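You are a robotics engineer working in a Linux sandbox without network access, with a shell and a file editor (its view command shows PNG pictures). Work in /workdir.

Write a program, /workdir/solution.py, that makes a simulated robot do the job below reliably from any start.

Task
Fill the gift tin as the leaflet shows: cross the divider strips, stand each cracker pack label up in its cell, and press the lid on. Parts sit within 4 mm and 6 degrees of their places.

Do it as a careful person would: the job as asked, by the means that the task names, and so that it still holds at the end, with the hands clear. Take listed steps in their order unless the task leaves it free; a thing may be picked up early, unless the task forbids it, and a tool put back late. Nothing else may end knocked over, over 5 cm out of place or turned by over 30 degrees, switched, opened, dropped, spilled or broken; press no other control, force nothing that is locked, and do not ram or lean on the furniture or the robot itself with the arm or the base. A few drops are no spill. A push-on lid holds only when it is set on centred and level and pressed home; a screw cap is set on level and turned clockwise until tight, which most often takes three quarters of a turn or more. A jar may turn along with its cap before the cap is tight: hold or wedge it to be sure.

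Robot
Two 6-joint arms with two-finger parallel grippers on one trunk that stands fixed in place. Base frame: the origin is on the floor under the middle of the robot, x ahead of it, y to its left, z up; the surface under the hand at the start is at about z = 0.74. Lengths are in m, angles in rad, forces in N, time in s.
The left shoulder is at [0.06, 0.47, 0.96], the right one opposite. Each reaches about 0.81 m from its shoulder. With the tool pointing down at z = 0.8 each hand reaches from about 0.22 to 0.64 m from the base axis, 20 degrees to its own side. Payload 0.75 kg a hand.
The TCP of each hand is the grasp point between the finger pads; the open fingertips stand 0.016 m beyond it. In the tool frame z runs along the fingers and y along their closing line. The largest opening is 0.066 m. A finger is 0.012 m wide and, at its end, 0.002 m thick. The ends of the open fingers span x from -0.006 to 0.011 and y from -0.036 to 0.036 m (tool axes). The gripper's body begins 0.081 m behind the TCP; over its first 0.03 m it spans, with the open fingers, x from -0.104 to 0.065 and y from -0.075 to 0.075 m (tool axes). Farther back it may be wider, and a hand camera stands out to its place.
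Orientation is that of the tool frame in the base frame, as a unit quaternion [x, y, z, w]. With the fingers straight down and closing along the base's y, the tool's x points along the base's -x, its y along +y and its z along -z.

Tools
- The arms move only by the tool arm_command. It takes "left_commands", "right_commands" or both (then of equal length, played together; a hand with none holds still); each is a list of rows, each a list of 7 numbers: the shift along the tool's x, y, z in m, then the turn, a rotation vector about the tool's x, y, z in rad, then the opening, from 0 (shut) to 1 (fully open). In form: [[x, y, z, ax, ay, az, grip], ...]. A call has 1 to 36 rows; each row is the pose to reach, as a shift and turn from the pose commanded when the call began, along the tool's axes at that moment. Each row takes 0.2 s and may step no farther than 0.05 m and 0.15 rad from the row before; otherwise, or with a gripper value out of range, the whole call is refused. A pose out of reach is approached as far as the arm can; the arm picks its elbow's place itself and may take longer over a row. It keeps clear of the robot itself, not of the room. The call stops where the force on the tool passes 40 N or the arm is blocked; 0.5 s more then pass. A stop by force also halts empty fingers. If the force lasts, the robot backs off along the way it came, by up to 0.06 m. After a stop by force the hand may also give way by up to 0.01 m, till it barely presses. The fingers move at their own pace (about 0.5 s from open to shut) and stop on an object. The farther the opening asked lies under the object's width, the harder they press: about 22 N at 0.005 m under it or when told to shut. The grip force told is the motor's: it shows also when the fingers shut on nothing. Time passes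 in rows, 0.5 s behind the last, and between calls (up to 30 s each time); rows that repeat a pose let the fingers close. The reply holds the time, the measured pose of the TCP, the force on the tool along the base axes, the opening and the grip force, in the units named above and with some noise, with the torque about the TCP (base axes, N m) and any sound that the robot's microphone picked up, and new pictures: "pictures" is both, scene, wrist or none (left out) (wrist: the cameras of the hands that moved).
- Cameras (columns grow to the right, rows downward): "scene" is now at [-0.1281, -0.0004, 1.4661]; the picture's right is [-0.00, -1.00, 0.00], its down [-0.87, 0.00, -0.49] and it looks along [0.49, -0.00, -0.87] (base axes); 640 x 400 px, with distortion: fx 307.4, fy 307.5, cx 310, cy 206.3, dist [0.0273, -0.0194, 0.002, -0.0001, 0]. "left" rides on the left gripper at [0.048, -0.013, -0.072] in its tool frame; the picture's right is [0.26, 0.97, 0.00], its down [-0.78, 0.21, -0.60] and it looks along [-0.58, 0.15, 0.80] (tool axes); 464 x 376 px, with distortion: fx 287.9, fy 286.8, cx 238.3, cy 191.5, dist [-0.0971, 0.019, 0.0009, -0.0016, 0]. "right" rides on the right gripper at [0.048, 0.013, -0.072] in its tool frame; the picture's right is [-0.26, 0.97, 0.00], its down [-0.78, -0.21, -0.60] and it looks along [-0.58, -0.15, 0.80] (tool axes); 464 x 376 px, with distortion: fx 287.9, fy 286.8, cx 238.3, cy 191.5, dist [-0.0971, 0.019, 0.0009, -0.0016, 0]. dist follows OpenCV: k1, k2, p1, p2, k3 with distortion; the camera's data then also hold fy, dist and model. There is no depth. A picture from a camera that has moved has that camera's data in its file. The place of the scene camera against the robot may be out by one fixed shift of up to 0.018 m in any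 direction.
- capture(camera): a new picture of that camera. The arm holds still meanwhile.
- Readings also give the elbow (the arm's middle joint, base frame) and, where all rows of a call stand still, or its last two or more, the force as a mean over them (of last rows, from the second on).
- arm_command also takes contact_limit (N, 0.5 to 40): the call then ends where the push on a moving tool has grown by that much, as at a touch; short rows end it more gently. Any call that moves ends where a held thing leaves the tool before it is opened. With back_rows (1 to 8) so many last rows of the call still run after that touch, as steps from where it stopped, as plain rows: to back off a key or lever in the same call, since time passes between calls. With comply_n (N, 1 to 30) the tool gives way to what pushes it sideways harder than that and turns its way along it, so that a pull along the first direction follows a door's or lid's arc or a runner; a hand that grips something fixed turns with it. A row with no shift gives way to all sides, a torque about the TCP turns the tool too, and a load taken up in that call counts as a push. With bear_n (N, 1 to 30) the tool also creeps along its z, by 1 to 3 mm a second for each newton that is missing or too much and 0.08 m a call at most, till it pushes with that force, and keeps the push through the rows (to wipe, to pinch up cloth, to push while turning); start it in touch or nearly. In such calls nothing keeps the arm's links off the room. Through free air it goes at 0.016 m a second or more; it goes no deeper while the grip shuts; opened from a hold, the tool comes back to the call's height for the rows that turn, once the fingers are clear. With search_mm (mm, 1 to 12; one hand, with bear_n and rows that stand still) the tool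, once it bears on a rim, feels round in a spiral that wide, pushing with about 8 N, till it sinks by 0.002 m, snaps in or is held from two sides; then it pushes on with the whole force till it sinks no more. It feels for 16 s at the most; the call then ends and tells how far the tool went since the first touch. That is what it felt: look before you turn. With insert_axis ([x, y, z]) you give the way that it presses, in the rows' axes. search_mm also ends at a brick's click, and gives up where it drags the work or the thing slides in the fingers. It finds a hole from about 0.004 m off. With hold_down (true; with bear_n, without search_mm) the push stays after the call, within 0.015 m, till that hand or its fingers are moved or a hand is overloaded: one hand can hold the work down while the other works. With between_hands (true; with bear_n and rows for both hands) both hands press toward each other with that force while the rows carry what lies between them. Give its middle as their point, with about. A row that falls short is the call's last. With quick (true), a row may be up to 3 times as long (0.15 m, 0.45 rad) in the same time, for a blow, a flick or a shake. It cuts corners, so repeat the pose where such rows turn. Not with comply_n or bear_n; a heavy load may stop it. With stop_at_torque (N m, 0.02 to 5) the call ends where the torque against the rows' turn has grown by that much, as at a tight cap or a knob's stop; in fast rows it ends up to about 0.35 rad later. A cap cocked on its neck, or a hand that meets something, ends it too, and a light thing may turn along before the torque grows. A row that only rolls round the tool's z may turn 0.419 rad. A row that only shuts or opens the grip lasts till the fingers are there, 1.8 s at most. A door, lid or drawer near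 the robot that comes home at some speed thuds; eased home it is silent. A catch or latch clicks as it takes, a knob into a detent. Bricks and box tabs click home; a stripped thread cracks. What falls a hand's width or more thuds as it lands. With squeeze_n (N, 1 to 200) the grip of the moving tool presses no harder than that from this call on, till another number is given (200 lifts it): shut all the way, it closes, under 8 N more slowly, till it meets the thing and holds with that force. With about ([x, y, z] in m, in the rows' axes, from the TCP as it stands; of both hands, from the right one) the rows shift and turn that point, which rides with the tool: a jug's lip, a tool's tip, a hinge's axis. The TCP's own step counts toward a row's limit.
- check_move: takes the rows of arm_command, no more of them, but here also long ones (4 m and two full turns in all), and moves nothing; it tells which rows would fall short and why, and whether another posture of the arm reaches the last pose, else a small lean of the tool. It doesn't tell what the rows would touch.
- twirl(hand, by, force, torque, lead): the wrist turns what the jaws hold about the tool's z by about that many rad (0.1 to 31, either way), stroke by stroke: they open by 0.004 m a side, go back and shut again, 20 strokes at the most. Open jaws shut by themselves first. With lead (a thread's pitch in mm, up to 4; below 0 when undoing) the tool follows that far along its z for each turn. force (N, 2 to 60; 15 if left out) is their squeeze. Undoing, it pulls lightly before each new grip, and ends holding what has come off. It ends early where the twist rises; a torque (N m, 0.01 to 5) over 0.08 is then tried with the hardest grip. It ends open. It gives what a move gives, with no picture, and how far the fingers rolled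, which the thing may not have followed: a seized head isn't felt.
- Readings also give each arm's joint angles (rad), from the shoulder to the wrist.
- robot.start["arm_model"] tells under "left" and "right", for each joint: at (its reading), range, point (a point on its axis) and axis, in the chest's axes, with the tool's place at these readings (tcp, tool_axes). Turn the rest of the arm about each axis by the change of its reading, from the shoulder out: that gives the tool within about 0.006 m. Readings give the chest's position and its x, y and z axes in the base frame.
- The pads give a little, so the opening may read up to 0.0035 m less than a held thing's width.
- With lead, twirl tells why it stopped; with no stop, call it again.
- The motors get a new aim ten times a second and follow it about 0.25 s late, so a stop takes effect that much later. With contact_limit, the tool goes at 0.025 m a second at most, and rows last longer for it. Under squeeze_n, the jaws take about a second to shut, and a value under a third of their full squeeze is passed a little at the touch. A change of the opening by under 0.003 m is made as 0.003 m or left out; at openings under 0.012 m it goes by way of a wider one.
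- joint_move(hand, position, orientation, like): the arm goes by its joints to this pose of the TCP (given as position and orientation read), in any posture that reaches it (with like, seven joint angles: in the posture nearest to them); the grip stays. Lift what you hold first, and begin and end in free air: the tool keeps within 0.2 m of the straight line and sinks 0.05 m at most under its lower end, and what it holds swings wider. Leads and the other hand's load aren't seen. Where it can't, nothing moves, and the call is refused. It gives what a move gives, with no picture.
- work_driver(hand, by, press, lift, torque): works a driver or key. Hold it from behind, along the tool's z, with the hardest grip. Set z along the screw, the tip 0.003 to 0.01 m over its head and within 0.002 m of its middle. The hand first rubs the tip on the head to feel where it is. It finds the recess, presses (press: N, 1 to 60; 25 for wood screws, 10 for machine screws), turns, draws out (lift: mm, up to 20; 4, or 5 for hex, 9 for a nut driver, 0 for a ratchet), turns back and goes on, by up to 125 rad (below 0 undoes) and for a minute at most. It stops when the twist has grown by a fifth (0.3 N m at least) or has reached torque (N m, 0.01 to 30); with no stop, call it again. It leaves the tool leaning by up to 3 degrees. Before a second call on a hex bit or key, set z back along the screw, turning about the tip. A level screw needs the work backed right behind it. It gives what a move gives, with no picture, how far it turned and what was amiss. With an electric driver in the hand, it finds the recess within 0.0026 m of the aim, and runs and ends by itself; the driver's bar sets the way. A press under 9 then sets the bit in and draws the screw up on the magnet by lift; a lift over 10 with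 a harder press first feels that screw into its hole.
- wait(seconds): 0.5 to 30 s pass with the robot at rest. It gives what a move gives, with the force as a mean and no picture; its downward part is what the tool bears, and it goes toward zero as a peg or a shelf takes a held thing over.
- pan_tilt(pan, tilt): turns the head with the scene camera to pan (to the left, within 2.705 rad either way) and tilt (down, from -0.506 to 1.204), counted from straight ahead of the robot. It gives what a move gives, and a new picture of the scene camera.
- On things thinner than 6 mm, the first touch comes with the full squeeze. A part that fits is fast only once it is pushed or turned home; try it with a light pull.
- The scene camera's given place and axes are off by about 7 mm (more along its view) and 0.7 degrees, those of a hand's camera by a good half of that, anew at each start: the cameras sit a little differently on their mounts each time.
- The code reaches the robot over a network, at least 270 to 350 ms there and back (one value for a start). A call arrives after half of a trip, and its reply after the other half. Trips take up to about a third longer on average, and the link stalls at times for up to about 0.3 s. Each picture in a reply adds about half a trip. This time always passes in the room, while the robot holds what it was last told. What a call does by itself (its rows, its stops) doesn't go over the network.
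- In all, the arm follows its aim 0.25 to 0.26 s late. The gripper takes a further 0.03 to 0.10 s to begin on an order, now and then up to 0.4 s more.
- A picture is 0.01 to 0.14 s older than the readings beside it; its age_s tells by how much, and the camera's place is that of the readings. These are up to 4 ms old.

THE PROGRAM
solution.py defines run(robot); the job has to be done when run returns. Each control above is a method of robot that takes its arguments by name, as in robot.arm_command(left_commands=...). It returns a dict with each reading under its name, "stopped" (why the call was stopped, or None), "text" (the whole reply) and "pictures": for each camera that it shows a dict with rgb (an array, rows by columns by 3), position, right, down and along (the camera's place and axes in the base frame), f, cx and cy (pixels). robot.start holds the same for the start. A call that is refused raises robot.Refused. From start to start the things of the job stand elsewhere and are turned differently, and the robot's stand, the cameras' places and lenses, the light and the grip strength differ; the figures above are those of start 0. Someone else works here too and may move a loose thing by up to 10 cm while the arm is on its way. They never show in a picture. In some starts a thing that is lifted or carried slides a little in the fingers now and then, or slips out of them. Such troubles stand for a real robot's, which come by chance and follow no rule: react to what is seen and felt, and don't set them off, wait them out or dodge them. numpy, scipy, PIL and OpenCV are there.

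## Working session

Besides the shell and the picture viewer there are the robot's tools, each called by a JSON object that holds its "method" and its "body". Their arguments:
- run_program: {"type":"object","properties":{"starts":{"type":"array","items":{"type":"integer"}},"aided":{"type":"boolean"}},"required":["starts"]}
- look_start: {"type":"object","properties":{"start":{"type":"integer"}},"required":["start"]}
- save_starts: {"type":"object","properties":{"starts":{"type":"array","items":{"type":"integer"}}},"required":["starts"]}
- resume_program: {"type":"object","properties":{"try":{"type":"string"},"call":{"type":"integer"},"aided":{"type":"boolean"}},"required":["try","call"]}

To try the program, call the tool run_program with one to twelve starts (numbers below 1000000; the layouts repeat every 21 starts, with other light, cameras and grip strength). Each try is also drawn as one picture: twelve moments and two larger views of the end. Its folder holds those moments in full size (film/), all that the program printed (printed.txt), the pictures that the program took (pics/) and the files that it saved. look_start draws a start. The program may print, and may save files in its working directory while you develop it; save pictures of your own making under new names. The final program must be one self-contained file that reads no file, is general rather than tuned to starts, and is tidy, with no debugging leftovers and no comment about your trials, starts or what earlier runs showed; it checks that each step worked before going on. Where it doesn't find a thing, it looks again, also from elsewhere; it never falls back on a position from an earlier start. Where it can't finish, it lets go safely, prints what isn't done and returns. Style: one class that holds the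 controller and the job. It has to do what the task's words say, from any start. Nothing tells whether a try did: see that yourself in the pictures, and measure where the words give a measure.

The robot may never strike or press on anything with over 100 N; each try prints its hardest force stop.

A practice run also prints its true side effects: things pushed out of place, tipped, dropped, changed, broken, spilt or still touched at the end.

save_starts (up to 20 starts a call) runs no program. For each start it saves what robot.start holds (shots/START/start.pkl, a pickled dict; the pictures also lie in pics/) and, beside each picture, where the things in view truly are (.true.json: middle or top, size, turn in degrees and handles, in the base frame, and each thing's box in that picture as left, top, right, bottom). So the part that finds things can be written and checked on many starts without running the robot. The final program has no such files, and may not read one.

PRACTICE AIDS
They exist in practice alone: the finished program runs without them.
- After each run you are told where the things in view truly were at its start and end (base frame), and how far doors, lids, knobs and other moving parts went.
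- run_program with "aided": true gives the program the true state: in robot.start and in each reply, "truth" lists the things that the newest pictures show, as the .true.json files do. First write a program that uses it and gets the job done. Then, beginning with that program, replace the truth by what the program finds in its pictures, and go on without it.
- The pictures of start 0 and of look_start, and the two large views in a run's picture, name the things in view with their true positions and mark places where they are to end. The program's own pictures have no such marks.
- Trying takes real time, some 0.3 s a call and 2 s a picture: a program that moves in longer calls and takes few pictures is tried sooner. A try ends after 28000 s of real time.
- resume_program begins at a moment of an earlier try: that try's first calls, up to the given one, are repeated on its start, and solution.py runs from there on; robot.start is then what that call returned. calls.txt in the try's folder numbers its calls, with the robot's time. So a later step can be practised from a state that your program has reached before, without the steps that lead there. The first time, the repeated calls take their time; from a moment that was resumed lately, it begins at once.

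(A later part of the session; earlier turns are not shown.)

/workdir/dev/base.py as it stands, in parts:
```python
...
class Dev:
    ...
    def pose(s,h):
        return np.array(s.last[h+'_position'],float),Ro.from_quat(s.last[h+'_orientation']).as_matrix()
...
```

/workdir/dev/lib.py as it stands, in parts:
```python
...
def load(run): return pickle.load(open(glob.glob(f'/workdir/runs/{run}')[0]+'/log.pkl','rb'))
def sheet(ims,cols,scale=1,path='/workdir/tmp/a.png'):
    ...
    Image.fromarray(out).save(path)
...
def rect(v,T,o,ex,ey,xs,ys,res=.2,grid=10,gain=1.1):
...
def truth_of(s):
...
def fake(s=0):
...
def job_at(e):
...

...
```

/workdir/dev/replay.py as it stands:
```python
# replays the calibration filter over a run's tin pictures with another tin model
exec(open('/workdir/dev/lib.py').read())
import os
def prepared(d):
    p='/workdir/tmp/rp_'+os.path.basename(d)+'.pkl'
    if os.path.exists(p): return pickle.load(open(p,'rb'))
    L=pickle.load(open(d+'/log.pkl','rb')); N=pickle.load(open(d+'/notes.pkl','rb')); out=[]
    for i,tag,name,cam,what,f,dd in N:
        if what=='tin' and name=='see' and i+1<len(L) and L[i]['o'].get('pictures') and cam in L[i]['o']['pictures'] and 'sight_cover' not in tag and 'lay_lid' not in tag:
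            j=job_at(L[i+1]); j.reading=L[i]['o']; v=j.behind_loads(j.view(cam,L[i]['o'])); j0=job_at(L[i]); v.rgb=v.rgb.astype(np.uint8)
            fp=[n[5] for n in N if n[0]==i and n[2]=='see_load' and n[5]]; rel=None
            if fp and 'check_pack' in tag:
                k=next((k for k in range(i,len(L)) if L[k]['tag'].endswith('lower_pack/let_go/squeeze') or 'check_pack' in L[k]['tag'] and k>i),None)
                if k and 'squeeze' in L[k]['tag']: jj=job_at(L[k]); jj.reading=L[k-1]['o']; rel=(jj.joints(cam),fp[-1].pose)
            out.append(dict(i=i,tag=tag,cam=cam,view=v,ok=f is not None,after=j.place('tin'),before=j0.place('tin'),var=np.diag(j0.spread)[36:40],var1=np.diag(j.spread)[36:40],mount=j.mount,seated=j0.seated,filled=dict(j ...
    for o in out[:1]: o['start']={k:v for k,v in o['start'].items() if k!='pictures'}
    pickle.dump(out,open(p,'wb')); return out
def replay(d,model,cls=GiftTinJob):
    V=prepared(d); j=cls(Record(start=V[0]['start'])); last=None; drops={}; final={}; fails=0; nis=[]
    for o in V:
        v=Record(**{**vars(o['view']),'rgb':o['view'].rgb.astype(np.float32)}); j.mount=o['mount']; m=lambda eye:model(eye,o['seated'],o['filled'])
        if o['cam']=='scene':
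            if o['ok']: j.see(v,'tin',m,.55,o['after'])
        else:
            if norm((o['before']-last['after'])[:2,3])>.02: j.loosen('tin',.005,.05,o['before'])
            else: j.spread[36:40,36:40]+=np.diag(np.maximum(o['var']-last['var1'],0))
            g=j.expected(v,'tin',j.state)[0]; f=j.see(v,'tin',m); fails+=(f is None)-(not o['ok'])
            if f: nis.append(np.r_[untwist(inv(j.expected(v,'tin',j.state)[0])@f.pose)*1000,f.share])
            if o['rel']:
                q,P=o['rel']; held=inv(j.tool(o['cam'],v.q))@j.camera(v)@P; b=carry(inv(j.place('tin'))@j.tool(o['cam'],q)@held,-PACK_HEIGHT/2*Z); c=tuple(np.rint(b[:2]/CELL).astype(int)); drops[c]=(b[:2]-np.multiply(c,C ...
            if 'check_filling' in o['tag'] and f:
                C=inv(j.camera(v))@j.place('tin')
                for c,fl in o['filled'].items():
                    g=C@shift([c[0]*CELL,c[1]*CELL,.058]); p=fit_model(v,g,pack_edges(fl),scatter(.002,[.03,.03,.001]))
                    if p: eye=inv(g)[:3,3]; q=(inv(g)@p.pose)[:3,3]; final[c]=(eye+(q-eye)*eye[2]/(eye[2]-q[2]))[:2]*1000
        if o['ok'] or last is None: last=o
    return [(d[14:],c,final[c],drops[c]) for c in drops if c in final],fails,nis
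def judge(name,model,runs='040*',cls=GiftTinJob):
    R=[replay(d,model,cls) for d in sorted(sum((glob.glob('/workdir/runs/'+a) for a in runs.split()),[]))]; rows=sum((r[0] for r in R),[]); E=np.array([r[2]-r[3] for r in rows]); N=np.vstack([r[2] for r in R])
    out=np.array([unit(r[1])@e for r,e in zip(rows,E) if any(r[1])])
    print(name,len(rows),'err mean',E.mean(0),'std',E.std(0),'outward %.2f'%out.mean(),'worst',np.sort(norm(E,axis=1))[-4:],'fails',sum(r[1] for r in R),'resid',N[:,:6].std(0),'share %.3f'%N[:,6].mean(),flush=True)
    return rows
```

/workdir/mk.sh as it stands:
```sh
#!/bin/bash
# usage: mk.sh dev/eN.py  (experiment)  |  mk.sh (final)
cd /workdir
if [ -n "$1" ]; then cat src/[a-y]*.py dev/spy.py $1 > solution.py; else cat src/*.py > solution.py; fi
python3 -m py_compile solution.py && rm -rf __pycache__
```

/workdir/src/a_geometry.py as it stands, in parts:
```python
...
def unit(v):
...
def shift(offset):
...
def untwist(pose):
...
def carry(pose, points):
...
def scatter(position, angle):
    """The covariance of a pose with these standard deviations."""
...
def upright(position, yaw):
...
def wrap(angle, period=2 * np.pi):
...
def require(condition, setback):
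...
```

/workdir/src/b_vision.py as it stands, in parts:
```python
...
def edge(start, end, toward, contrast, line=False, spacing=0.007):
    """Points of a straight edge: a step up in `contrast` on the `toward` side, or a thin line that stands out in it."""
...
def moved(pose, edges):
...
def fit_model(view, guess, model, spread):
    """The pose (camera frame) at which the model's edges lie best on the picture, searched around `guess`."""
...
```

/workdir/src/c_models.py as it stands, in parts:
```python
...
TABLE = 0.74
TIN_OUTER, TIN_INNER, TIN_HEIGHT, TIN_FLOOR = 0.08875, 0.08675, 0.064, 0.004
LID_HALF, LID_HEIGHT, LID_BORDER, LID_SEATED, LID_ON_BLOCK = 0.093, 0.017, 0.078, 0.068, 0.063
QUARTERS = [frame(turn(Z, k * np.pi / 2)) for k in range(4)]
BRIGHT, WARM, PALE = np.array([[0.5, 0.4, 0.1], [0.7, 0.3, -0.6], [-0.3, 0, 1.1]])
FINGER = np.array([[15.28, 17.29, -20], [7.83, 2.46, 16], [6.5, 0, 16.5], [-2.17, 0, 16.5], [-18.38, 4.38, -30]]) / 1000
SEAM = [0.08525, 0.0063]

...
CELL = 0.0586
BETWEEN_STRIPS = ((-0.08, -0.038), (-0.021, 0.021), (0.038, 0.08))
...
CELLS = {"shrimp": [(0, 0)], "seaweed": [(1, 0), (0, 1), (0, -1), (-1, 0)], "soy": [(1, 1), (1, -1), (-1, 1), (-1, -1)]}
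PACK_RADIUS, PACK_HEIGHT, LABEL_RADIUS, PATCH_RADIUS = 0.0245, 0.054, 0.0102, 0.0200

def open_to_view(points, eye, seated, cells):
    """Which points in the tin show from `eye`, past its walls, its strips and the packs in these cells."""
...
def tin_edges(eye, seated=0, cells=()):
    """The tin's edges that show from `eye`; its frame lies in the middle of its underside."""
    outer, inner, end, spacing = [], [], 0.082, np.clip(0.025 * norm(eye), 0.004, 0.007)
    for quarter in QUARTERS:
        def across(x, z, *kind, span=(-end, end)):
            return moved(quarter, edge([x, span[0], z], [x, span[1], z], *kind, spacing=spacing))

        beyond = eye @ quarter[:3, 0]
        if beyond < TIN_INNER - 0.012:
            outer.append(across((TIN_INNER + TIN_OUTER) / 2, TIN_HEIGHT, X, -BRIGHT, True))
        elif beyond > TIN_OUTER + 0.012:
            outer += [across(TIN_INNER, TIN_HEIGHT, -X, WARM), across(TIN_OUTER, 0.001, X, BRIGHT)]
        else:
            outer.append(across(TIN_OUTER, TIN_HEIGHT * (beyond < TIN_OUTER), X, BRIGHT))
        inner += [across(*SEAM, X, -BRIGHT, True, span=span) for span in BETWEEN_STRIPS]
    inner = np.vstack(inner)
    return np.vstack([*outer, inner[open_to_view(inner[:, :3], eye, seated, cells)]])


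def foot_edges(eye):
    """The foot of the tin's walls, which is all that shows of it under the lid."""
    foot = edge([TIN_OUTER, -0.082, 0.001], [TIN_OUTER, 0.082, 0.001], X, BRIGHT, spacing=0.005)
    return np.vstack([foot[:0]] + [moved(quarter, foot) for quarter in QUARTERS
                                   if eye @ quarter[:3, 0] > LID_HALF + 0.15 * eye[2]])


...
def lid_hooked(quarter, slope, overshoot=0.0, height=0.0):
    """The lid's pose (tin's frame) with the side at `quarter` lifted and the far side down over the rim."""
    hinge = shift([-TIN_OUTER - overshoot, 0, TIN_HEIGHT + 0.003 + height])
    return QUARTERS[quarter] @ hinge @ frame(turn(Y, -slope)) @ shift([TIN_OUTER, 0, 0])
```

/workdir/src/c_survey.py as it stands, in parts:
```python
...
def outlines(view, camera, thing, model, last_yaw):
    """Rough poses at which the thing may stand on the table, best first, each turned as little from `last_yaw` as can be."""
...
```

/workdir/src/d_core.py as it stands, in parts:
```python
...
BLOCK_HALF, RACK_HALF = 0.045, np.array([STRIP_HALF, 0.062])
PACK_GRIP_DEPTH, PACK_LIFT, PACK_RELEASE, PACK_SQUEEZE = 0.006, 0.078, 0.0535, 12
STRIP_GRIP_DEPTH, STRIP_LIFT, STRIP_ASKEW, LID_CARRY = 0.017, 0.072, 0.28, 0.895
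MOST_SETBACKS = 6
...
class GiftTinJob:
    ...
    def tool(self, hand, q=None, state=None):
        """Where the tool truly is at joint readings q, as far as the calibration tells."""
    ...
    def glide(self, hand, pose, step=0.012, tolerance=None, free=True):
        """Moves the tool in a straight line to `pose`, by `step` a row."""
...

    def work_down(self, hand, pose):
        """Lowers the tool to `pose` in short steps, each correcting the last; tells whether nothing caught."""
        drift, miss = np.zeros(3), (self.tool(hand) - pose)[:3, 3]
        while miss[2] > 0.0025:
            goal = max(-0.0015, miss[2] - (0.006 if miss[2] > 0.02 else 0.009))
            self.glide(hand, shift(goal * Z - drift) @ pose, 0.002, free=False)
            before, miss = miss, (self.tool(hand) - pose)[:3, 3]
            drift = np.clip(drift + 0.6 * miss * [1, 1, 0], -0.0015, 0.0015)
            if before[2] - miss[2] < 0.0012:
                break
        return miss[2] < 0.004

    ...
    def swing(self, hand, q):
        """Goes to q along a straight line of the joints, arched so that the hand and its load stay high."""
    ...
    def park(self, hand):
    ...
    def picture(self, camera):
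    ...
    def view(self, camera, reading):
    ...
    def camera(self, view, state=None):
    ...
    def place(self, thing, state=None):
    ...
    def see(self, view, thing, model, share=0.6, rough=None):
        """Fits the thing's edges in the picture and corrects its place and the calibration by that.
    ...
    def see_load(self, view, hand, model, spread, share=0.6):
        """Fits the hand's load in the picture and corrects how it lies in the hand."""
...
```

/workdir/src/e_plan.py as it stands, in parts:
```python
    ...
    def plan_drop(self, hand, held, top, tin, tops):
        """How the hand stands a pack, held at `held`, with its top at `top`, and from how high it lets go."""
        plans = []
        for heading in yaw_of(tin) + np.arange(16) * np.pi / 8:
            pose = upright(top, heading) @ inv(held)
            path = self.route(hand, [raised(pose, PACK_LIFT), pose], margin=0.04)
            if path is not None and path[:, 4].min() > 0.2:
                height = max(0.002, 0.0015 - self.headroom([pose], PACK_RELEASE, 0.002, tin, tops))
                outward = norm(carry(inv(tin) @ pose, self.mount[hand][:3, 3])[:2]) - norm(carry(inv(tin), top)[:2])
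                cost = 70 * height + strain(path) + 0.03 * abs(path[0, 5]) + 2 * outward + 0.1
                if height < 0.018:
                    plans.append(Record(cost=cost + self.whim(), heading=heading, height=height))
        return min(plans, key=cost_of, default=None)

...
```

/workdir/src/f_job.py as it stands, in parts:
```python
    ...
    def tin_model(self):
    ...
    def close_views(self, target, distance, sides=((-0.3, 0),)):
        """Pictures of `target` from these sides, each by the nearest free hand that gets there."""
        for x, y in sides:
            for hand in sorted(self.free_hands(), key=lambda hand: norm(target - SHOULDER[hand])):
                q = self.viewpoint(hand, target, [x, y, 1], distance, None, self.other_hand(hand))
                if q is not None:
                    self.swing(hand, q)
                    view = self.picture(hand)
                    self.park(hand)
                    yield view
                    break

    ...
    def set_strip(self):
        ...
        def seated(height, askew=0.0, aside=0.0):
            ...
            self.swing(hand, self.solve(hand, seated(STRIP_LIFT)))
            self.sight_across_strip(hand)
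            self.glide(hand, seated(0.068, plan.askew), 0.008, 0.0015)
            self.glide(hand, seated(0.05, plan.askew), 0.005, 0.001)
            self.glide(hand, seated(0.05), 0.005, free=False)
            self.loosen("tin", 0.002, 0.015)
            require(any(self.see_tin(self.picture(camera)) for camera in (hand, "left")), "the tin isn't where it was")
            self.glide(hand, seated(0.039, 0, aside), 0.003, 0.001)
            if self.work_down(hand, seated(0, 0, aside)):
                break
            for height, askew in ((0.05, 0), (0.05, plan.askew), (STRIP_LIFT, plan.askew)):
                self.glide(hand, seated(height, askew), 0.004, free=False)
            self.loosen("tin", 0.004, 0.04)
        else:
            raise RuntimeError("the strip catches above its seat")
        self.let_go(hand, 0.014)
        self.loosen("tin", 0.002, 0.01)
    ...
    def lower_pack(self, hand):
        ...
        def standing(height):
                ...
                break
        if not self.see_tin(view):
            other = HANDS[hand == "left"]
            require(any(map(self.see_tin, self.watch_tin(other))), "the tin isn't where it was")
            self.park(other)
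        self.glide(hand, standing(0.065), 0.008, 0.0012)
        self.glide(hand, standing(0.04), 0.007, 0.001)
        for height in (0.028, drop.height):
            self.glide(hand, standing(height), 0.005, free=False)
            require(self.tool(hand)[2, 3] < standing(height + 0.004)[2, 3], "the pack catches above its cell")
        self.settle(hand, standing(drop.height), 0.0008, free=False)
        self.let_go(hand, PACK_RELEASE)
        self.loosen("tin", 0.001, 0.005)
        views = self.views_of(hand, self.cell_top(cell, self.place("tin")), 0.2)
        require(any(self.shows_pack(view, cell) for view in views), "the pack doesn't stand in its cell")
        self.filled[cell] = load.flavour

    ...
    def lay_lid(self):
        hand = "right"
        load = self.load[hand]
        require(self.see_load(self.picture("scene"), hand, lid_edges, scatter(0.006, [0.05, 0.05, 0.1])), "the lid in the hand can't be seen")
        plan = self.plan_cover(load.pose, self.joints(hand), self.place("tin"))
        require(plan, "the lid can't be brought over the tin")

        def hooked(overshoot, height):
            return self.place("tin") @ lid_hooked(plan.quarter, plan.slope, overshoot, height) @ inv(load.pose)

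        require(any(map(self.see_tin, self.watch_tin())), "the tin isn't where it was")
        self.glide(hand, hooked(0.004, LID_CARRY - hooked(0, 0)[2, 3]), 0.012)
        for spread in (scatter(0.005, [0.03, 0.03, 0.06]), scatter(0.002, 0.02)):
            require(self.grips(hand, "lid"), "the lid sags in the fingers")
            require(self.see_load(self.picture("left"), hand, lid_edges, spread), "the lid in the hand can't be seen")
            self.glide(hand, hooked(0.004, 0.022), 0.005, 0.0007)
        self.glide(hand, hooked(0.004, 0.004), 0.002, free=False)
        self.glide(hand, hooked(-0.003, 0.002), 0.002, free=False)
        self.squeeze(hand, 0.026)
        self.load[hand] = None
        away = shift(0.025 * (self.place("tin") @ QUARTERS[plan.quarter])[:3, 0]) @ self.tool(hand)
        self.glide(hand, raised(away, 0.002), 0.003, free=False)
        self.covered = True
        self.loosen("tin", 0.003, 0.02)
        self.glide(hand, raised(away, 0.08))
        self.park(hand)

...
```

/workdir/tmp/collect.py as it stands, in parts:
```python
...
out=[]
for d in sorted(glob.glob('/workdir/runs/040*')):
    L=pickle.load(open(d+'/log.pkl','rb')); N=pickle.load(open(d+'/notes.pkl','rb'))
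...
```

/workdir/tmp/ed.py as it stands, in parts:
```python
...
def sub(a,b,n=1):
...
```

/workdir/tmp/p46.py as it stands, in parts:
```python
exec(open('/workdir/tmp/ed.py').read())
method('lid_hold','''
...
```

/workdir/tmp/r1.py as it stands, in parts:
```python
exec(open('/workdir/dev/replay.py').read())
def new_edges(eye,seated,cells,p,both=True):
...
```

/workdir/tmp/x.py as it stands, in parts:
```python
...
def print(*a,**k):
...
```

```bash
cd /workdir && python3 - <<'EOF'
s=open('dev/replay.py').read()
s=s.replace("drops[c]=(b[:2]-np.multiply(c,CELL))*1000","drops[c]=(b[:2]-np.multiply(c,CELL))*1000; extra[c]=np.r_[unit((inv(j.place('tin'))@j.camera(v))[:2,3]-b[:2]),b[2]*1000,uperr(j,v,P,o)]")
s=s.replace("drops={};","drops={}; extra={};").replace("final[c],drops[c])","final[c],drops[c],extra[c])")
s=s.replace("def replay(","""def uperr(j,v,P,o):
    t=[t for t in o['truth'] if 'gift' in t['name']]; hp=[t for t in o['truth'] if 'pack' in t['name'] and t['centre'][2]>.8]
    if not t or not hp: return np.full(3,np.nan)
    T=upright([*t[0]['centre'][:2],TABLE],wrap(np.radians(t[0]['yaw']),np.pi/2))
    return (carry(inv(T),hp[0]['centre'])-carry(inv(j.place('tin'))@j.camera(v)@P,-PACK_HEIGHT/2*Z))*1000
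def replay(""")
s=s.replace("    return rows","    U=np.array([r[4] for r in rows]); print('   toward camera',np.mean((U[:,:2]*E).sum(1)).round(2),'side',np.mean(U[:,0]*E[:,1]-U[:,1]*E[:,0]).round(2),'z',U[:,2].mean().round(2),'up',np.nanmean(U[:,3:],0),np.nanstd(U[:,3:],0),'up toward',np.nanmean((U[:,:2]*U[:,3:5]).sum(1)).round(2))\n    return rows")
open('dev/replay.py','w').write(s)
EOF
cat > tmp/r2.py <<'EOF'
exec(open('/workdir/dev/replay.py').read())
def new_edges(eye,seated,cells,p):
    outer, inner, end, spacing = [], [], 0.082, np.clip(0.025 * norm(eye), 0.004, 0.007)
    for quarter in QUARTERS:
        def across(x, z, *kind, span=(-end, end)):
            return moved(quarter, edge([x, span[0], z], [x, span[1], z], *kind, spacing=spacing))
        beyond = eye @ quarter[:3, 0]
        mid=np.array(p[:2]); n=p[2]*unit([eye[2]-p[1],p[0]-beyond])
        if beyond<TIN_OUTER and norm(eye)>.45: outer.append(across(*mid,X,-BRIGHT,True))
        else: outer.append(across(*(mid-n),-X,WARM))
        if beyond>TIN_OUTER+.02: outer.append(across(p[5],0.001,X,WARM))
        inner += [across(*p[3:5], X, -BRIGHT, True, span=span) for span in BETWEEN_STRIPS]
    inner = np.vstack(inner)
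    return np.vstack([*outer, inner[open_to_view(inner[:, :3], eye, seated, cells)]])
p=np.array([87.9,62.6,1.43,85.21,4.77,88.21])/1000
if sys.argv[1]=='a':
    judge('old',tin_edges); judge('inner',lambda e,s,c:new_edges(e,s,c,p))
else:
    judge('1.003',lambda e,s,c:new_edges(e,s,c,p*[1.003,1,1,1.003,1,1.003])); judge('1.007',lambda e,s,c:new_edges(e,s,c,p*[1.007,1,1,1.007,1,1.007]))
EOF
export OMP_NUM_THREADS=1; (python3 tmp/r2.py a > tmp/ra.txt 2>&1 &) ; python3 tmp/r2.py b; sleep 5; cat tmp/ra.txt
```

```text
1.003 90 err mean [-0.03 -0.11] std [0.59 0.65] outward -0.43 worst [1.84 1.95 2.   2.33] fails -5 resid [0.22 0.26 0.35 1.58 1.65 0.99] share 0.950
   toward camera 0.33 side -0.0 z 36.34 up [ 0.05 -0.05  0.43] [0.64 0.58 0.45] up toward 0.24
1.007 90 err mean [-0.03 -0.36] std [0.6  0.67] outward -0.35 worst [1.8  1.98 2.32 2.54] fails -5 resid [0.25 0.3  0.41 1.84 1.91 1.09] share 0.949
   toward camera 0.14 side 0.05 z 37.01 up [ 0.1  -0.23 -0.23] [0.67 0.64 0.47] up toward 0.13
old 90 err mean [-0.06 -0.07] std [0.71 0.77] outward -0.07 worst [2.01 2.2  2.27 3.31] fails -1 resid [0.26 0.34 0.45 2.51 2.49 2.09] share 0.887
   toward camera 0.39 side -0.03 z 37.61 up [-0.01 -0.38 -0.82] [0.84 0.74 0.49] up toward 0.34
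inner 90 err mean [-0.03  0.07] std [0.6  0.67] outward -0.50 worst [1.76 2.09 2.16 2.21] fails -5 resid [0.21 0.25 0.32 1.4  1.52 0.98] share 0.952
   toward camera 0.48 side -0.04 z 35.83 up [0.01 0.08 0.93] [0.64 0.58 0.45] up toward 0.32
```

```bash
cd /workdir && cat > tmp/r3.py <<'EOF'
src=open('/workdir/dev/replay.py').read().replace("        if o['ok'] or last is None: last=o","        STATES.append((o['i'],j.state.copy()))\n        if o['ok'] or last is None: last=o")
exec(src); exec(open('/workdir/tmp/r2.py').read().split('\n',1)[1].split('if sys.argv')[0])
import collections
model=tin_edges if sys.argv[1]=='old' else lambda e,s,c:new_edges(e,s,c,p)
Zs=collections.defaultdict(list)
for d in sorted(glob.glob('/workdir/runs/040*')):
    STATES=[]; replay(d,model); L=pickle.load(open(d+'/log.pkl','rb')); N=pickle.load(open(d+'/notes.pkl','rb'))
    for i,tag,name,cam,what,f,dd in N:
        st=[s for k,s in STATES if k<=i]
        if f and cam!='scene' and len(st)>5 and (what in('rack','lid','pack') or 'check_pack' in tag and name=='see_load') and L[i]['o'].get('pictures'):
            j=job_at(L[i+1]); j.reading=L[i]['o']; j.state=st[-1]; v=j.view(cam,L[i]['o']); P=j.camera(v)@f.pose
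            tr=L[i]['o']['truth']
            if name=='see': Zs[what].append(np.r_[(P[2,3]-TABLE)*1000,norm(f.pose[:3,3])*1000])
            else:
                hp=[t for t in tr if 'pack' in t['name'] and t['centre'][2]>.8]
                if hp: Zs['held-true'].append(np.r_[(P[2,3]-hp[0]['centre'][2]-.027)*1000,norm(f.pose[:3,3])*1000])
                T=j.tool(cam); Zs['depth'].append(np.r_[(P[2,3]-carry(T,[.0025,0,.011])[2])*1000,0])
for k,v in Zs.items(): print(sys.argv[1],k,len(v),np.median(v,0),np.std(v,0))
EOF
export OMP_NUM_THREADS=1; (python3 tmp/r3.py old > tmp/ra.txt 2>&1 &) ; python3 tmp/r3.py new; sleep 5; cat tmp/ra.txt
```

```text
new rack 40 [ -1.   205.83] [ 0.53 30.97]
new pack 212 [ 52.7  152.49] [ 0.56 30.15]
new held-true 97 [-0.99 91.85] [0.49 4.66]
new depth 97 [5.91 0.  ] [2.08 0.  ]
new lid 24 [ 62.29 242.31] [ 0.6  12.24]
old rack 40 [  0.91 205.83] [ 0.66 30.97]
old pack 212 [ 54.17 152.49] [ 0.72 30.15]
old held-true 97 [ 0.73 91.85] [0.54 4.66]
old depth 97 [5.91 0.  ] [2.08 0.  ]
old lid 24 [ 63.85 242.31] [ 0.8  12.24]
```

```bash
cd /workdir && cat > tmp/p47.py <<'EOF'
exec(open('/workdir/tmp/ed.py').read())
sub('SEAM = [0.08525, 0.0063]','BEAD_MIDDLE, BEAD_RADIUS, SEAM, FOOT = np.array([0.08815, 0.0626]), 0.00143, (0.08545, 0.0048), (0.0885, 0.001)')
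sub('''        if beyond < TIN_INNER - 0.012:
            outer.append(across((TIN_INNER + TIN_OUTER) / 2, TIN_HEIGHT, X, -BRIGHT, True))
        elif beyond > TIN_OUTER + 0.012:
            outer += [across(TIN_INNER, TIN_HEIGHT, -X, WARM), across(TIN_OUTER, 0.001, X, BRIGHT)]
        else:
            outer.append(across(TIN_OUTER, TIN_HEIGHT * (beyond < TIN_OUTER), X, BRIGHT))
''','''        if beyond < TIN_OUTER and norm(eye) > 0.45:
            outer.append(across(*BEAD_MIDDLE, X, -BRIGHT, True))
        else:
            inner_side = BEAD_MIDDLE - BEAD_RADIUS * unit([eye[2] - BEAD_MIDDLE[1], BEAD_MIDDLE[0] - beyond])
            outer.append(across(*inner_side, -X, WARM))
        if beyond > TIN_OUTER + 0.02:
            outer.append(across(*FOOT, X, WARM))
''')
sub('0.0245, 0.054, 0.0102, 0.0200','0.0245, 0.054, 0.01015, 0.0199')
EOF
python3 tmp/p47.py; cat > tmp/foot.py <<'EOF'
exec(open('/workdir/dev/lib.py').read())
def feet(x,c):
    foot = edge([x, -0.082, 0.001], [x, 0.082, 0.001], X, c, spacing=0.005)
    return lambda eye:np.vstack([foot[:0]] + [moved(quarter, foot) for quarter in QUARTERS if eye @ quarter[:3, 0] > LID_HALF + 0.15 * eye[2]])
R={k:[] for k in ('old','warm')}
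for d in sorted(glob.glob('/workdir/runs/040*')):
    L=pickle.load(open(d+'/log.pkl','rb'))
    i=[i for i,e in enumerate(L) if 'sight_cover' in e['tag'] and e['o'].get('pictures')][-1]
    j=job_at(L[i]); j.reading=L[i]['o']; v=j.view('left',L[i]['o']); g=inv(j.camera(v))@j.place('tin')
    lid=fit_model(v,g@shift(.069*Z),lid_edges,scatter(.006,.04)); under=lid.pose@shift(-.068*Z)
    tr={t['name']:t for t in L[i]['o']['truth']}; s=[d[14:],(inv(g)@lid.pose)[:3,3]*1000]
    for k,m in (('old',feet(TIN_OUTER,BRIGHT)),('warm',feet(.0885,WARM))):
        f=fit_model(v,under,m,scatter([.003,.003,.0001],[.0001,.0001,.02])); s+=[k,untwist(inv(under)@f.pose)[:2]*1000,'%.2f'%f.share,len(f.hits)]
    print(*s,(inv(under)[:3,3]*1000).round())
EOF
python3 tmp/foot.py
```

```text
040_start21 [ 3.09  3.78 67.41] old [-3.73 -3.51] 0.78 59 warm [-3.62 -3.4 ] 0.86 59 [147. 144. 236.]
040_start22 [ 4.03  3.83 69.06] old [-3.62 -3.38] 0.76 58 warm [-3.42 -3.16] 0.79 58 [147. 143. 237.]
040_start23 [ 3.38  3.55 67.18] old [-3.54 -4.01] 0.78 65 warm [-3.4  -3.84] 0.86 65 [145. 148. 241.]
040_start31 [ 1.17 -1.07 67.32] old [ 0.   -1.24] 0.67 33 warm [-0.  -5.3] 0.67 33 [126. 170. 235.]
040_start39 [ 2.93  3.27 68.28] old [-3.51 -3.45] 0.77 62 warm [-3.36 -3.16] 0.87 62 [144. 149. 237.]
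040_start40 [ 3.41  3.41 68.56] old [-3.58 -3.41] 0.72 61 warm [-3.37 -3.12] 0.87 61 [142. 148. 237.]
040_start41 [ 2.81 -0.23 66.59] old [-3.61 -4.28] 0.77 57 warm [-3.5  -3.91] 0.82 57 [147. 151. 242.]
040_start55 [ 4.68  0.78 67.72] old [-3.83 -0.44] 0.81 48 warm [-3.72 -3.79] 0.83 47 [147. 148. 235.]
040_start57 [ 4.23  4.13 67.44] old [-3.36 -3.79] 0.80 60 warm [-3.37 -3.71] 0.88 60 [144. 146. 240.]
040_start68 [ 3.06  3.91 68.28] old [-3.29 -3.29] 0.77 61 warm [-3.16 -3.12] 0.85 61 [142. 151. 237.]
```

```bash
cd /workdir && cat > tmp/foot2.py <<'EOF'
exec(open('/workdir/dev/lib.py').read())
ims=[]
for d in sorted(glob.glob('/workdir/runs/040*'))[::2]:
    L=pickle.load(open(d+'/log.pkl','rb'))
    i=[i for i,e in enumerate(L) if 'sight_cover' in e['tag'] and e['o'].get('pictures')][-1]
    j=job_at(L[i]); j.reading=L[i]['o']; v=j.view('left',L[i]['o']); g=inv(j.camera(v))@j.place('tin')
    lid=fit_model(v,g@shift(.069*Z),lid_edges,scatter(.006,.04)); under=lid.pose@shift(-.068*Z)
    for Q in QUARTERS[:2]: ims.append(rect(v,under@Q,[0,0,0],[1,0,0],[0,1,0],(70,104),(-10,10),res=.1,grid=4,gain=1.3))
sheet(ims,4,1)
EOF
python3 tmp/foot2.py
```

```text
(no output)
```

View /workdir/tmp/a.png

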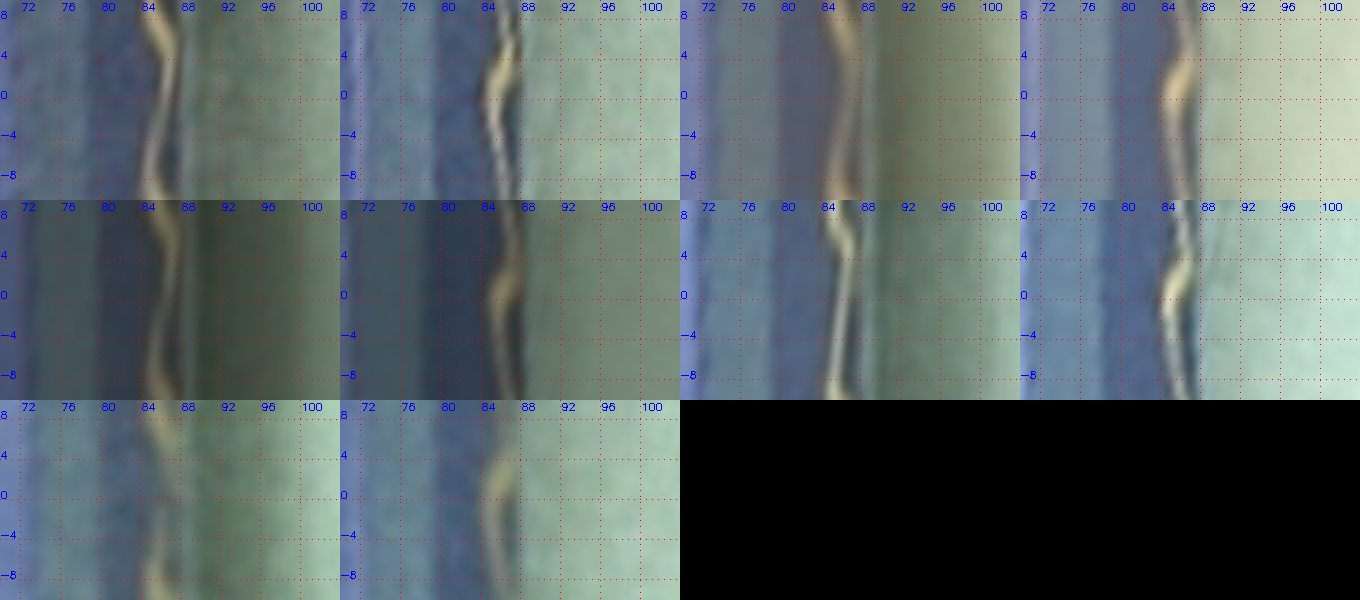

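```bash
cd /workdir && sed -i "s/(('old',feet(TIN_OUTER,BRIGHT)),('warm',feet(.0885,WARM)))/(('g1',feet(.0885,np.array([-1.5,2,-.6]))),('g2',feet(.0885,np.array([-1.3,1.6,0]))),('g3',feet(.0885,np.array([-1.8,2.2,-.3]))))/" tmp/foot.py && python3 tmp/foot.py | cut -c 10-
```

```text
21 [ 3.09  3.78 67.41] g1 [-0.98 -0.66] 0.75 60 g2 [-0.3  -0.24] 0.93 60 g3 [-0.42 -0.36] 0.90 60 [147. 144. 236.]
22 [ 4.03  3.83 69.06] g1 [-0.34 -0.41] 0.88 59 g2 [-0.21 -0.01] 0.93 59 g3 [-0.28 -0.15] 0.93 59 [147. 143. 237.]
23 [ 3.38  3.55 67.18] g1 [-0.23 -0.93] 0.92 66 g2 [-0.31 -0.41] 0.94 66 g3 [-0.28 -0.62] 0.94 66 [145. 148. 241.]
31 [ 1.17 -1.07 67.32] g1 [-0.   -1.61] 0.85 33 g2 [ 0.   -1.31] 0.94 33 g3 [ 0.  -1.5] 0.94 33 [126. 170. 235.]
39 [ 2.93  3.27 68.28] g1 [-0.3  -0.12] 0.87 63 g2 [-0.39  0.25] 0.89 63 g3 [-0.39  0.08] 0.94 63 [144. 149. 237.]
40 [ 3.41  3.41 68.56] g1 [-0.33 -0.16] 0.89 62 g2 [-0.33  0.26] 0.94 62 g3 [-0.31  0.1 ] 0.94 62 [142. 148. 237.]
41 [ 2.81 -0.23 66.59] g1 [-0.39 -1.02] 0.78 58 g2 [-0.37 -0.44] 0.91 58 g3 [-0.48 -0.63] 0.93 58 [147. 151. 242.]
55 [ 4.68  0.78 67.72] g1 [-0.69 -0.8 ] 0.85 48 g2 [-0.54 -0.47] 0.92 48 g3 [-0.67 -0.61] 0.92 48 [147. 148. 235.]
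57 [ 4.23  4.13 67.44] g1 [-0.5  -0.68] 0.79 61 g2 [-0.58 -0.46] 0.93 61 g3 [-0.58 -0.64] 0.92 61 [144. 146. 240.]
68 [ 3.06  3.91 68.28] g1 [-0.18 -0.25] 0.87 62 g2 [-0.17  0.29] 0.92 62 g3 [-0.18  0.08] 0.94 62 [142. 151. 237.]
```

```bash
cd /workdir && cat > tmp/p48.py <<'EOF'
exec(open('/workdir/tmp/ed.py').read())
sub('BRIGHT, WARM, PALE = np.array([[0.5, 0.4, 0.1], [0.7, 0.3, -0.6], [-0.3, 0, 1.1]])','BRIGHT, WARM, PALE, GREENISH = np.array([[0.5, 0.4, 0.1], [0.7, 0.3, -0.6], [-0.3, 0, 1.1], [-1.3, 1.6, 0]])')
sub('across(*FOOT, X, WARM)','across(*FOOT, X, GREENISH)')
sub('edge([TIN_OUTER, -0.082, 0.001], [TIN_OUTER, 0.082, 0.001], X, BRIGHT, spacing=0.005)','edge([FOOT[0], -0.082, FOOT[1]], [FOOT[0], 0.082, FOOT[1]], X, GREENISH, spacing=0.005)')
EOF
python3 tmp/p48.py; cat > tmp/r4.py <<'EOF'
exec(open('/workdir/dev/replay.py').read())
judge('now',tin_edges)
EOF
export OMP_NUM_THREADS=1; (python3 tmp/r4.py > tmp/ra.txt 2>&1 &); ls shots | wc -l; ls dev; cat dev/lids.py; python3 dev/lids.py '040*' | cut -c 1-230; sleep 20; cat tmp/ra.txt
```

```text
40
base.py
direct.py
dry.py
e1.py
e10.py
e11.py
e12.py
e13.py
e14.py
e15.py
e16.py
e17.py
e18.py
e2.py
e3.py
e4.py
e5.py
e6.py
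e7.py
e8.py
e9.py
fin.py
fits.py
lib.py
lids.py
mv.py
notes.py
offs.py
pi.py
pk.py
place.py
refit.py
replay.py
seen.py
show.py
slides.py
spy.py
st.py
story.py
v.py
vis.py
vv.py
# lids.py RUN...: true lid pose in the tin's frame at each picture of the lid steps
exec(open('/workdir/dev/lib.py').read())
for run in sys.argv[1:]:
    L=load(run); out=[]; T=None
    for i,e in enumerate(L):
        if not e['o'].get('pictures'): continue
        tr=e['o'].get('truth') or []
        t=[t for t in tr if 'gift' in t['name']]
        if t: T=upright(t[0]['centre'],wrap(np.radians(t[0]['yaw']),np.pi/2))
        l=[t for t in tr if 'tin lid' in t['name']]
        if l and T is not None and ('lay_lid' in e['tag'] or 'cover' in e['tag'] or 'press' in e['tag']):
            p=carry(inv(T),l[0]['centre'])*1000
            if norm(p[:2])<50 and p[2]<75: out.append(f"{i}:({p[0]:.0f},{p[1]:.0f},{p[2]:.0f}) y{np.degrees(wrap(np.radians(l[0]['yaw'])-yaw_of(T),np.pi/2)):.0f} t{l[0]['tilt']}")
    print(run,' | '.join(out[:7]),'rubs',sum(e['tag'].endswith('rub') for e in L),[(int(e['o']['left_force'][2]),'snap' in e['o']['text']) for e in L if e['tag'].endswith('lean')][:9])
040* 421:(1,4,57) y1 t7 | 431:(-1,2,33) y0 t4 | 439:(0,0,28) y0 t0 | 452:(0,0,28) y0 t0 rubs 0 [(11, True), (15, False), (21, False), (27, False), (-1, False)]
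```

```bash
cd /workdir && cat tmp/ra.txt; for s in 21 22 23 31 39 40 41 55 57 68; do python3 - <<EOF
import pickle,numpy as np
N=pickle.load(open('/workdir/runs/040_start$s/notes.pkl','rb'))
print($s,*[(n[3][0],None if n[5] is None else (n[6]*1000).round().astype(int).tolist()) for n in N if 'lay_lid' in n[1] and n[2]=='see_load'])
EOF
done; python3 dev/mv.py 040_start31 519 527 right | cut -c 1-220; python3 dev/lids.py 040_start{21,22,23,31,39,40,41,55,57,68} | cut -c 1-130
```

```text
now 90 err mean [-0.05 -0.16] std [0.59 0.66] outward -0.43 worst [1.86 1.99 1.99 2.39] fails -5 resid [0.23 0.31 0.37 1.84 1.76 1.01] share 0.963
   toward camera 0.33 side 0.02 z 36.34 up [ 0.06 -0.05  0.42] [0.65 0.59 0.46] up toward 0.24
21 ('s', [1, 0, 1, -5, 17, -7]) ('l', [1, 0, -1, -2, -11, 3]) ('l', [0, 0, -1, 2, -6, 1])
22 ('s', [1, 1, 1, -3, 25, -6]) ('l', [-1, -2, 1, 0, -1, -1]) ('l', [0, 0, -1, 1, -4, 0])
23 ('s', [-2, 0, 2, -11, 42, 22]) ('l', [4, -1, 1, 1, -8, 3]) ('l', [0, 0, -1, 3, -4, -1])
31 ('s', [3, 1, -1, -9, 12, -10]) ('l', [-1, -2, 1, 1, 0, 4]) ('l', [0, 0, -1, 0, -3, 1])
39 ('s', [1, 2, 1, 2, 3, -11]) ('l', [1, -2, 0, -6, 6, 3]) ('l', [0, 0, -1, 0, -3, 0])
40 ('s', [0, 1, 2, -2, 5, -16]) ('l', [1, -1, -2, -3, 2, 5]) ('l', [0, 0, -1, -2, -4, 0])
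41 ('s', None) ('s', None) ('s', [0, 2, -1, 3, 7, 6]) ('l', [3, -2, -5, -8, -62, -5]) ('l', [0, 0, 0, 1, -5, 1])
55 ('s', [1, 1, 0, -10, 40, 5]) ('l', [0, -3, 3, 0, 1, 7]) ('l', [1, 0, -1, -2, -5, 0])
57 ('s', [-1, -1, 3, -6, -3, -13]) ('l', [2, 0, -4, -2, 0, 8]) ('l', [0, 0, -1, 3, -3, -1])
68 ('s', [1, 1, 2, -14, 12, -9]) ('l', [0, -2, -3, 5, -5, 4]) ('l', [1, 0, -1, 1, -5, -1])
519 set_pack/take_pack/glide arm_ [ 304. -462. 1052.] 0.0657 [ 1.  1. -0.] 
520 et_pack/lower_pack/swing arm_ [ 304. -462. 1052.] 0.0657 [-1.  0.  0.] 
521 ck/lower_pack/check_pack capt [ 304. -462. 1052.] 0.0657 [-1.  0.  0.]  [soy cra [0.343, -0.06, 0.844] yaw-59.0 tilt0]
522 wer_pack/watch_tin/swing arm_ [ 180. -100. 1004.] 0.0657 [ 0.  1. -2.] 
523 ack/lower_pack/watch_tin capt [ 180. -100. 1004.] 0.0657 [ 0.  1. -2.] 
524 wer_pack/watch_tin/swing arm_ [ 260.  -80. 1033.] 0.0655 [ -7. -13.  -5.] 
525 withdraw/park/swing arm_ [ 306. -462. 1052.] 0.0657 [ 1.  0. -1.] 
526 park/swing/jump join [ 305. -462. 1052.] 0.0657 [ 4. -1. -0.] 
527 withdraw_both/withdraw arm_ [ 305. -462. 1051.] 0.0657 [ 4. -1.  0.] 
040_start21 420:(-1,4,57) y0 t7 | 431:(0,2,33) y0 t4 | 439:(0,0,28) y-1 t0 | 451:(0,0,27) y-1 t0 rubs 0 [(11, False), (15, False),
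040_start22 421:(1,4,57) y1 t7 | 431:(-1,2,33) y0 t4 | 439:(0,0,28) y0 t0 | 452:(0,0,28) y0 t0 rubs 0 [(11, True), (15, False), (2
040_start23 446:(-1,4,57) y0 t7 | 459:(0,2,33) y0 t4 | 467:(0,0,28) y0 t0 | 478:(0,0,27) y0 t0 rubs 0 [(9, False), (15, False), (2
040_start31 574:(-1,4,63) y0 t11 | 584:(-0,2,33) y0 t5 | 592:(0,-1,28) y0 t0 | 604:(0,0,27) y0 t0 rubs 0 [(11, False), (16, False)
040_start39 405:(-1,4,58) y1 t7 | 418:(-1,2,33) y0 t4 | 426:(0,-1,28) y0 t0 | 438:(1,-1,28) y0 t0 rubs 0 [(11, False), (15, False)
040_start40 511:(-1,4,58) y0 t7 | 526:(-1,3,33) y0 t5 | 535:(1,0,28) y0 t0 | 547:(1,0,28) y0 t0 rubs 0 [(12, True), (16, False), (
040_start41 547:(-0,3,59) y-0 t7 | 560:(0,0,28) y0 t0 | 571:(0,0,27) y0 t0 rubs 0 [(10, False), (16, False), (18, True), (27, Fals
040_start55 439:(1,3,57) y0 t7 | 449:(-1,2,33) y0 t4 | 457:(0,0,28) y0 t0 | 469:(0,0,27) y0 t0 rubs 0 [(12, False), (16, False), (
040_start57 491:(1,4,59) y-1 t7 | 501:(-1,2,33) y0 t4 | 509:(-0,-1,28) y0 t0 | 521:(0,-0,27) y0 t0 rubs 0 [(9, False), (17, False)
040_start68 411:(-1,4,59) y0 t7 | 424:(-0,2,33) y0 t4 | 432:(0,-1,28) y0 t0 | 444:(0,-1,28) y0 t0 rubs 0 [(8, False), (18, False),
```

```bash
cd /workdir && cat > tmp/p49.py <<'EOF'
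exec(open('/workdir/tmp/ed.py').read())
sub('''        require(self.see_load(self.picture("scene"), hand, lid_edges, scatter(0.006, [0.05, 0.05, 0.1])), "the lid in the hand can't be seen")
''','')
sub('for spread in (scatter(0.005, [0.03, 0.03, 0.06]), scatter(0.002, 0.02)):','for spread in (scatter(0.005, 0.05), scatter(0.002, 0.02)):')
sub('TIN_HEIGHT + 0.003 + height])','TIN_HEIGHT + 0.0018 + height])')
sub('PACK_SQUEEZE = 0.006,','PACK_SQUEEZE = 0.007,')
sub('STRIP_GRIP_DEPTH, STRIP_LIFT, STRIP_ASKEW, LID_CARRY = 0.017,','STRIP_GRIP_DEPTH, STRIP_LIFT, STRIP_ASKEW, LID_CARRY = 0.018,')
sub('self.work_down(hand, seated(0, 0, aside))','self.work_down(hand, seated(-0.001, 0, aside))')
sub('height = max(0.002, 0.0015 - self.headroom','height = max(0.0015, 0.001 - self.headroom')
sub('''                self.swing(hand, q)
                yield self.picture(hand)
''','''                self.swing(hand, q)
                yield self.picture(hand)
                self.park(hand)
''')
sub('''            self.glide(hand, standing(height), 0.005, free=False)
            require(self.tool(hand)[2, 3] < standing(height + 0.004)[2, 3], "the pack catches above its cell")
''','''            require(self.sinks_to(hand, standing(height)), "the pack catches above its cell")
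''')
sub('''    def work_down(self, hand, pose):''','''    def sinks_to(self, hand, pose):
        """Lowers the tool to `pose`, in a second go if the joints stick; tells whether it got there."""
        for _ in range(2):
            self.glide(hand, pose, 0.005, free=False)
            if self.tool(hand)[2, 3] < pose[2, 3] + 0.004:
                return True
        return False

    def work_down(self, hand, pose):''')
EOF
python3 tmp/p49.py; cat > tmp/spot.py <<'EOF'
exec(open('/workdir/dev/lib.py').read())
out=[]
for s in sorted(int(d.split('/')[-1]) for d in glob.glob('/workdir/shots/*')):
    j=fake(s); v=j.view('scene',j.reading); t=[t for t in truth_of(s) if 'gift' in t['name']][0]
    r=outlines(v,j.camera(v),'tin',j.tin_model(),0); f=next(filter(None,(j.see(v,'tin',j.tin_model(),.55,x) for x in r)),None)
    out.append(f"{s}:"+('FAIL' if f is None else f"{f.share:.2f}/{len(f.hits)}/{norm(j.place('tin')[:2,3]-t['centre'][:2])*1000:.0f}"))
print(*out)
EOF
python3 tmp/spot.py; cp -r src tmp/src_now; cp bak/src_040/*.py src/; python3 tmp/spot.py; cp tmp/src_now/*.py src/; rm -r tmp/src_now
```

```text
0:0.81/100/21 1:0.84/140/7 2:0.91/151/27 3:0.99/134/14 4:0.99/111/15 5:0.91/161/15 6:0.86/118/19 7:0.91/109/17 8:0.99/131/6 9:0.91/157/25 10:0.95/145/15 11:0.77/48/17 12:0.73/152/10 13:0.92/146/6 14:0.86/128/8 15:0.76/51/3 16:0.78/150/17 17:0.86/157/7 18:0.83/122/11 19:0.84/136/14 20:0.90/157/14 21:0.76/108/3 22:0.79/121/9 23:0.87/112/19 24:0.84/144/1 25:1.00/42/12 26:0.86/159/14 27:0.63/109/7 28:0.80/71/7 29:0.98/168/14 30:0.82/142/14 31:0.92/106/19 32:0.91/89/25 33:0.84/117/14 34:0.83/135/11 35:0.74/105/23 36:0.85/94/9 37:0.89/168/23 38:0.87/135/27 39:0.83/157/7
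0:0.82/100/20 1:0.83/139/7 2:0.89/150/27 3:0.93/146/16 4:0.97/113/15 5:0.91/161/15 6:0.84/118/20 7:0.92/109/16 8:0.99/131/7 9:0.92/145/17 10:0.86/168/16 11:0.94/48/19 12:0.72/151/7 13:0.93/148/6 14:0.84/128/8 15:0.69/65/8 16:0.76/150/16 17:0.89/157/8 18:0.83/122/11 19:0.87/136/15 20:0.91/157/14 21:0.78/108/4 22:0.81/119/9 23:0.82/112/18 24:0.84/144/1 25:0.99/75/10 26:0.86/161/14 27:0.69/109/3 28:0.85/78/9 29:0.99/168/13 30:0.79/142/13 31:0.94/107/24 32:0.95/77/20 33:0.72/115/15 34:0.82/137/11 35:0.84/105/25 36:0.84/94/9 37:0.83/168/21 38:0.87/137/26 39:0.82/157/9
```

```bash
cd /workdir && ./mk.sh dev/e15.py
```

```text
(no output)
```

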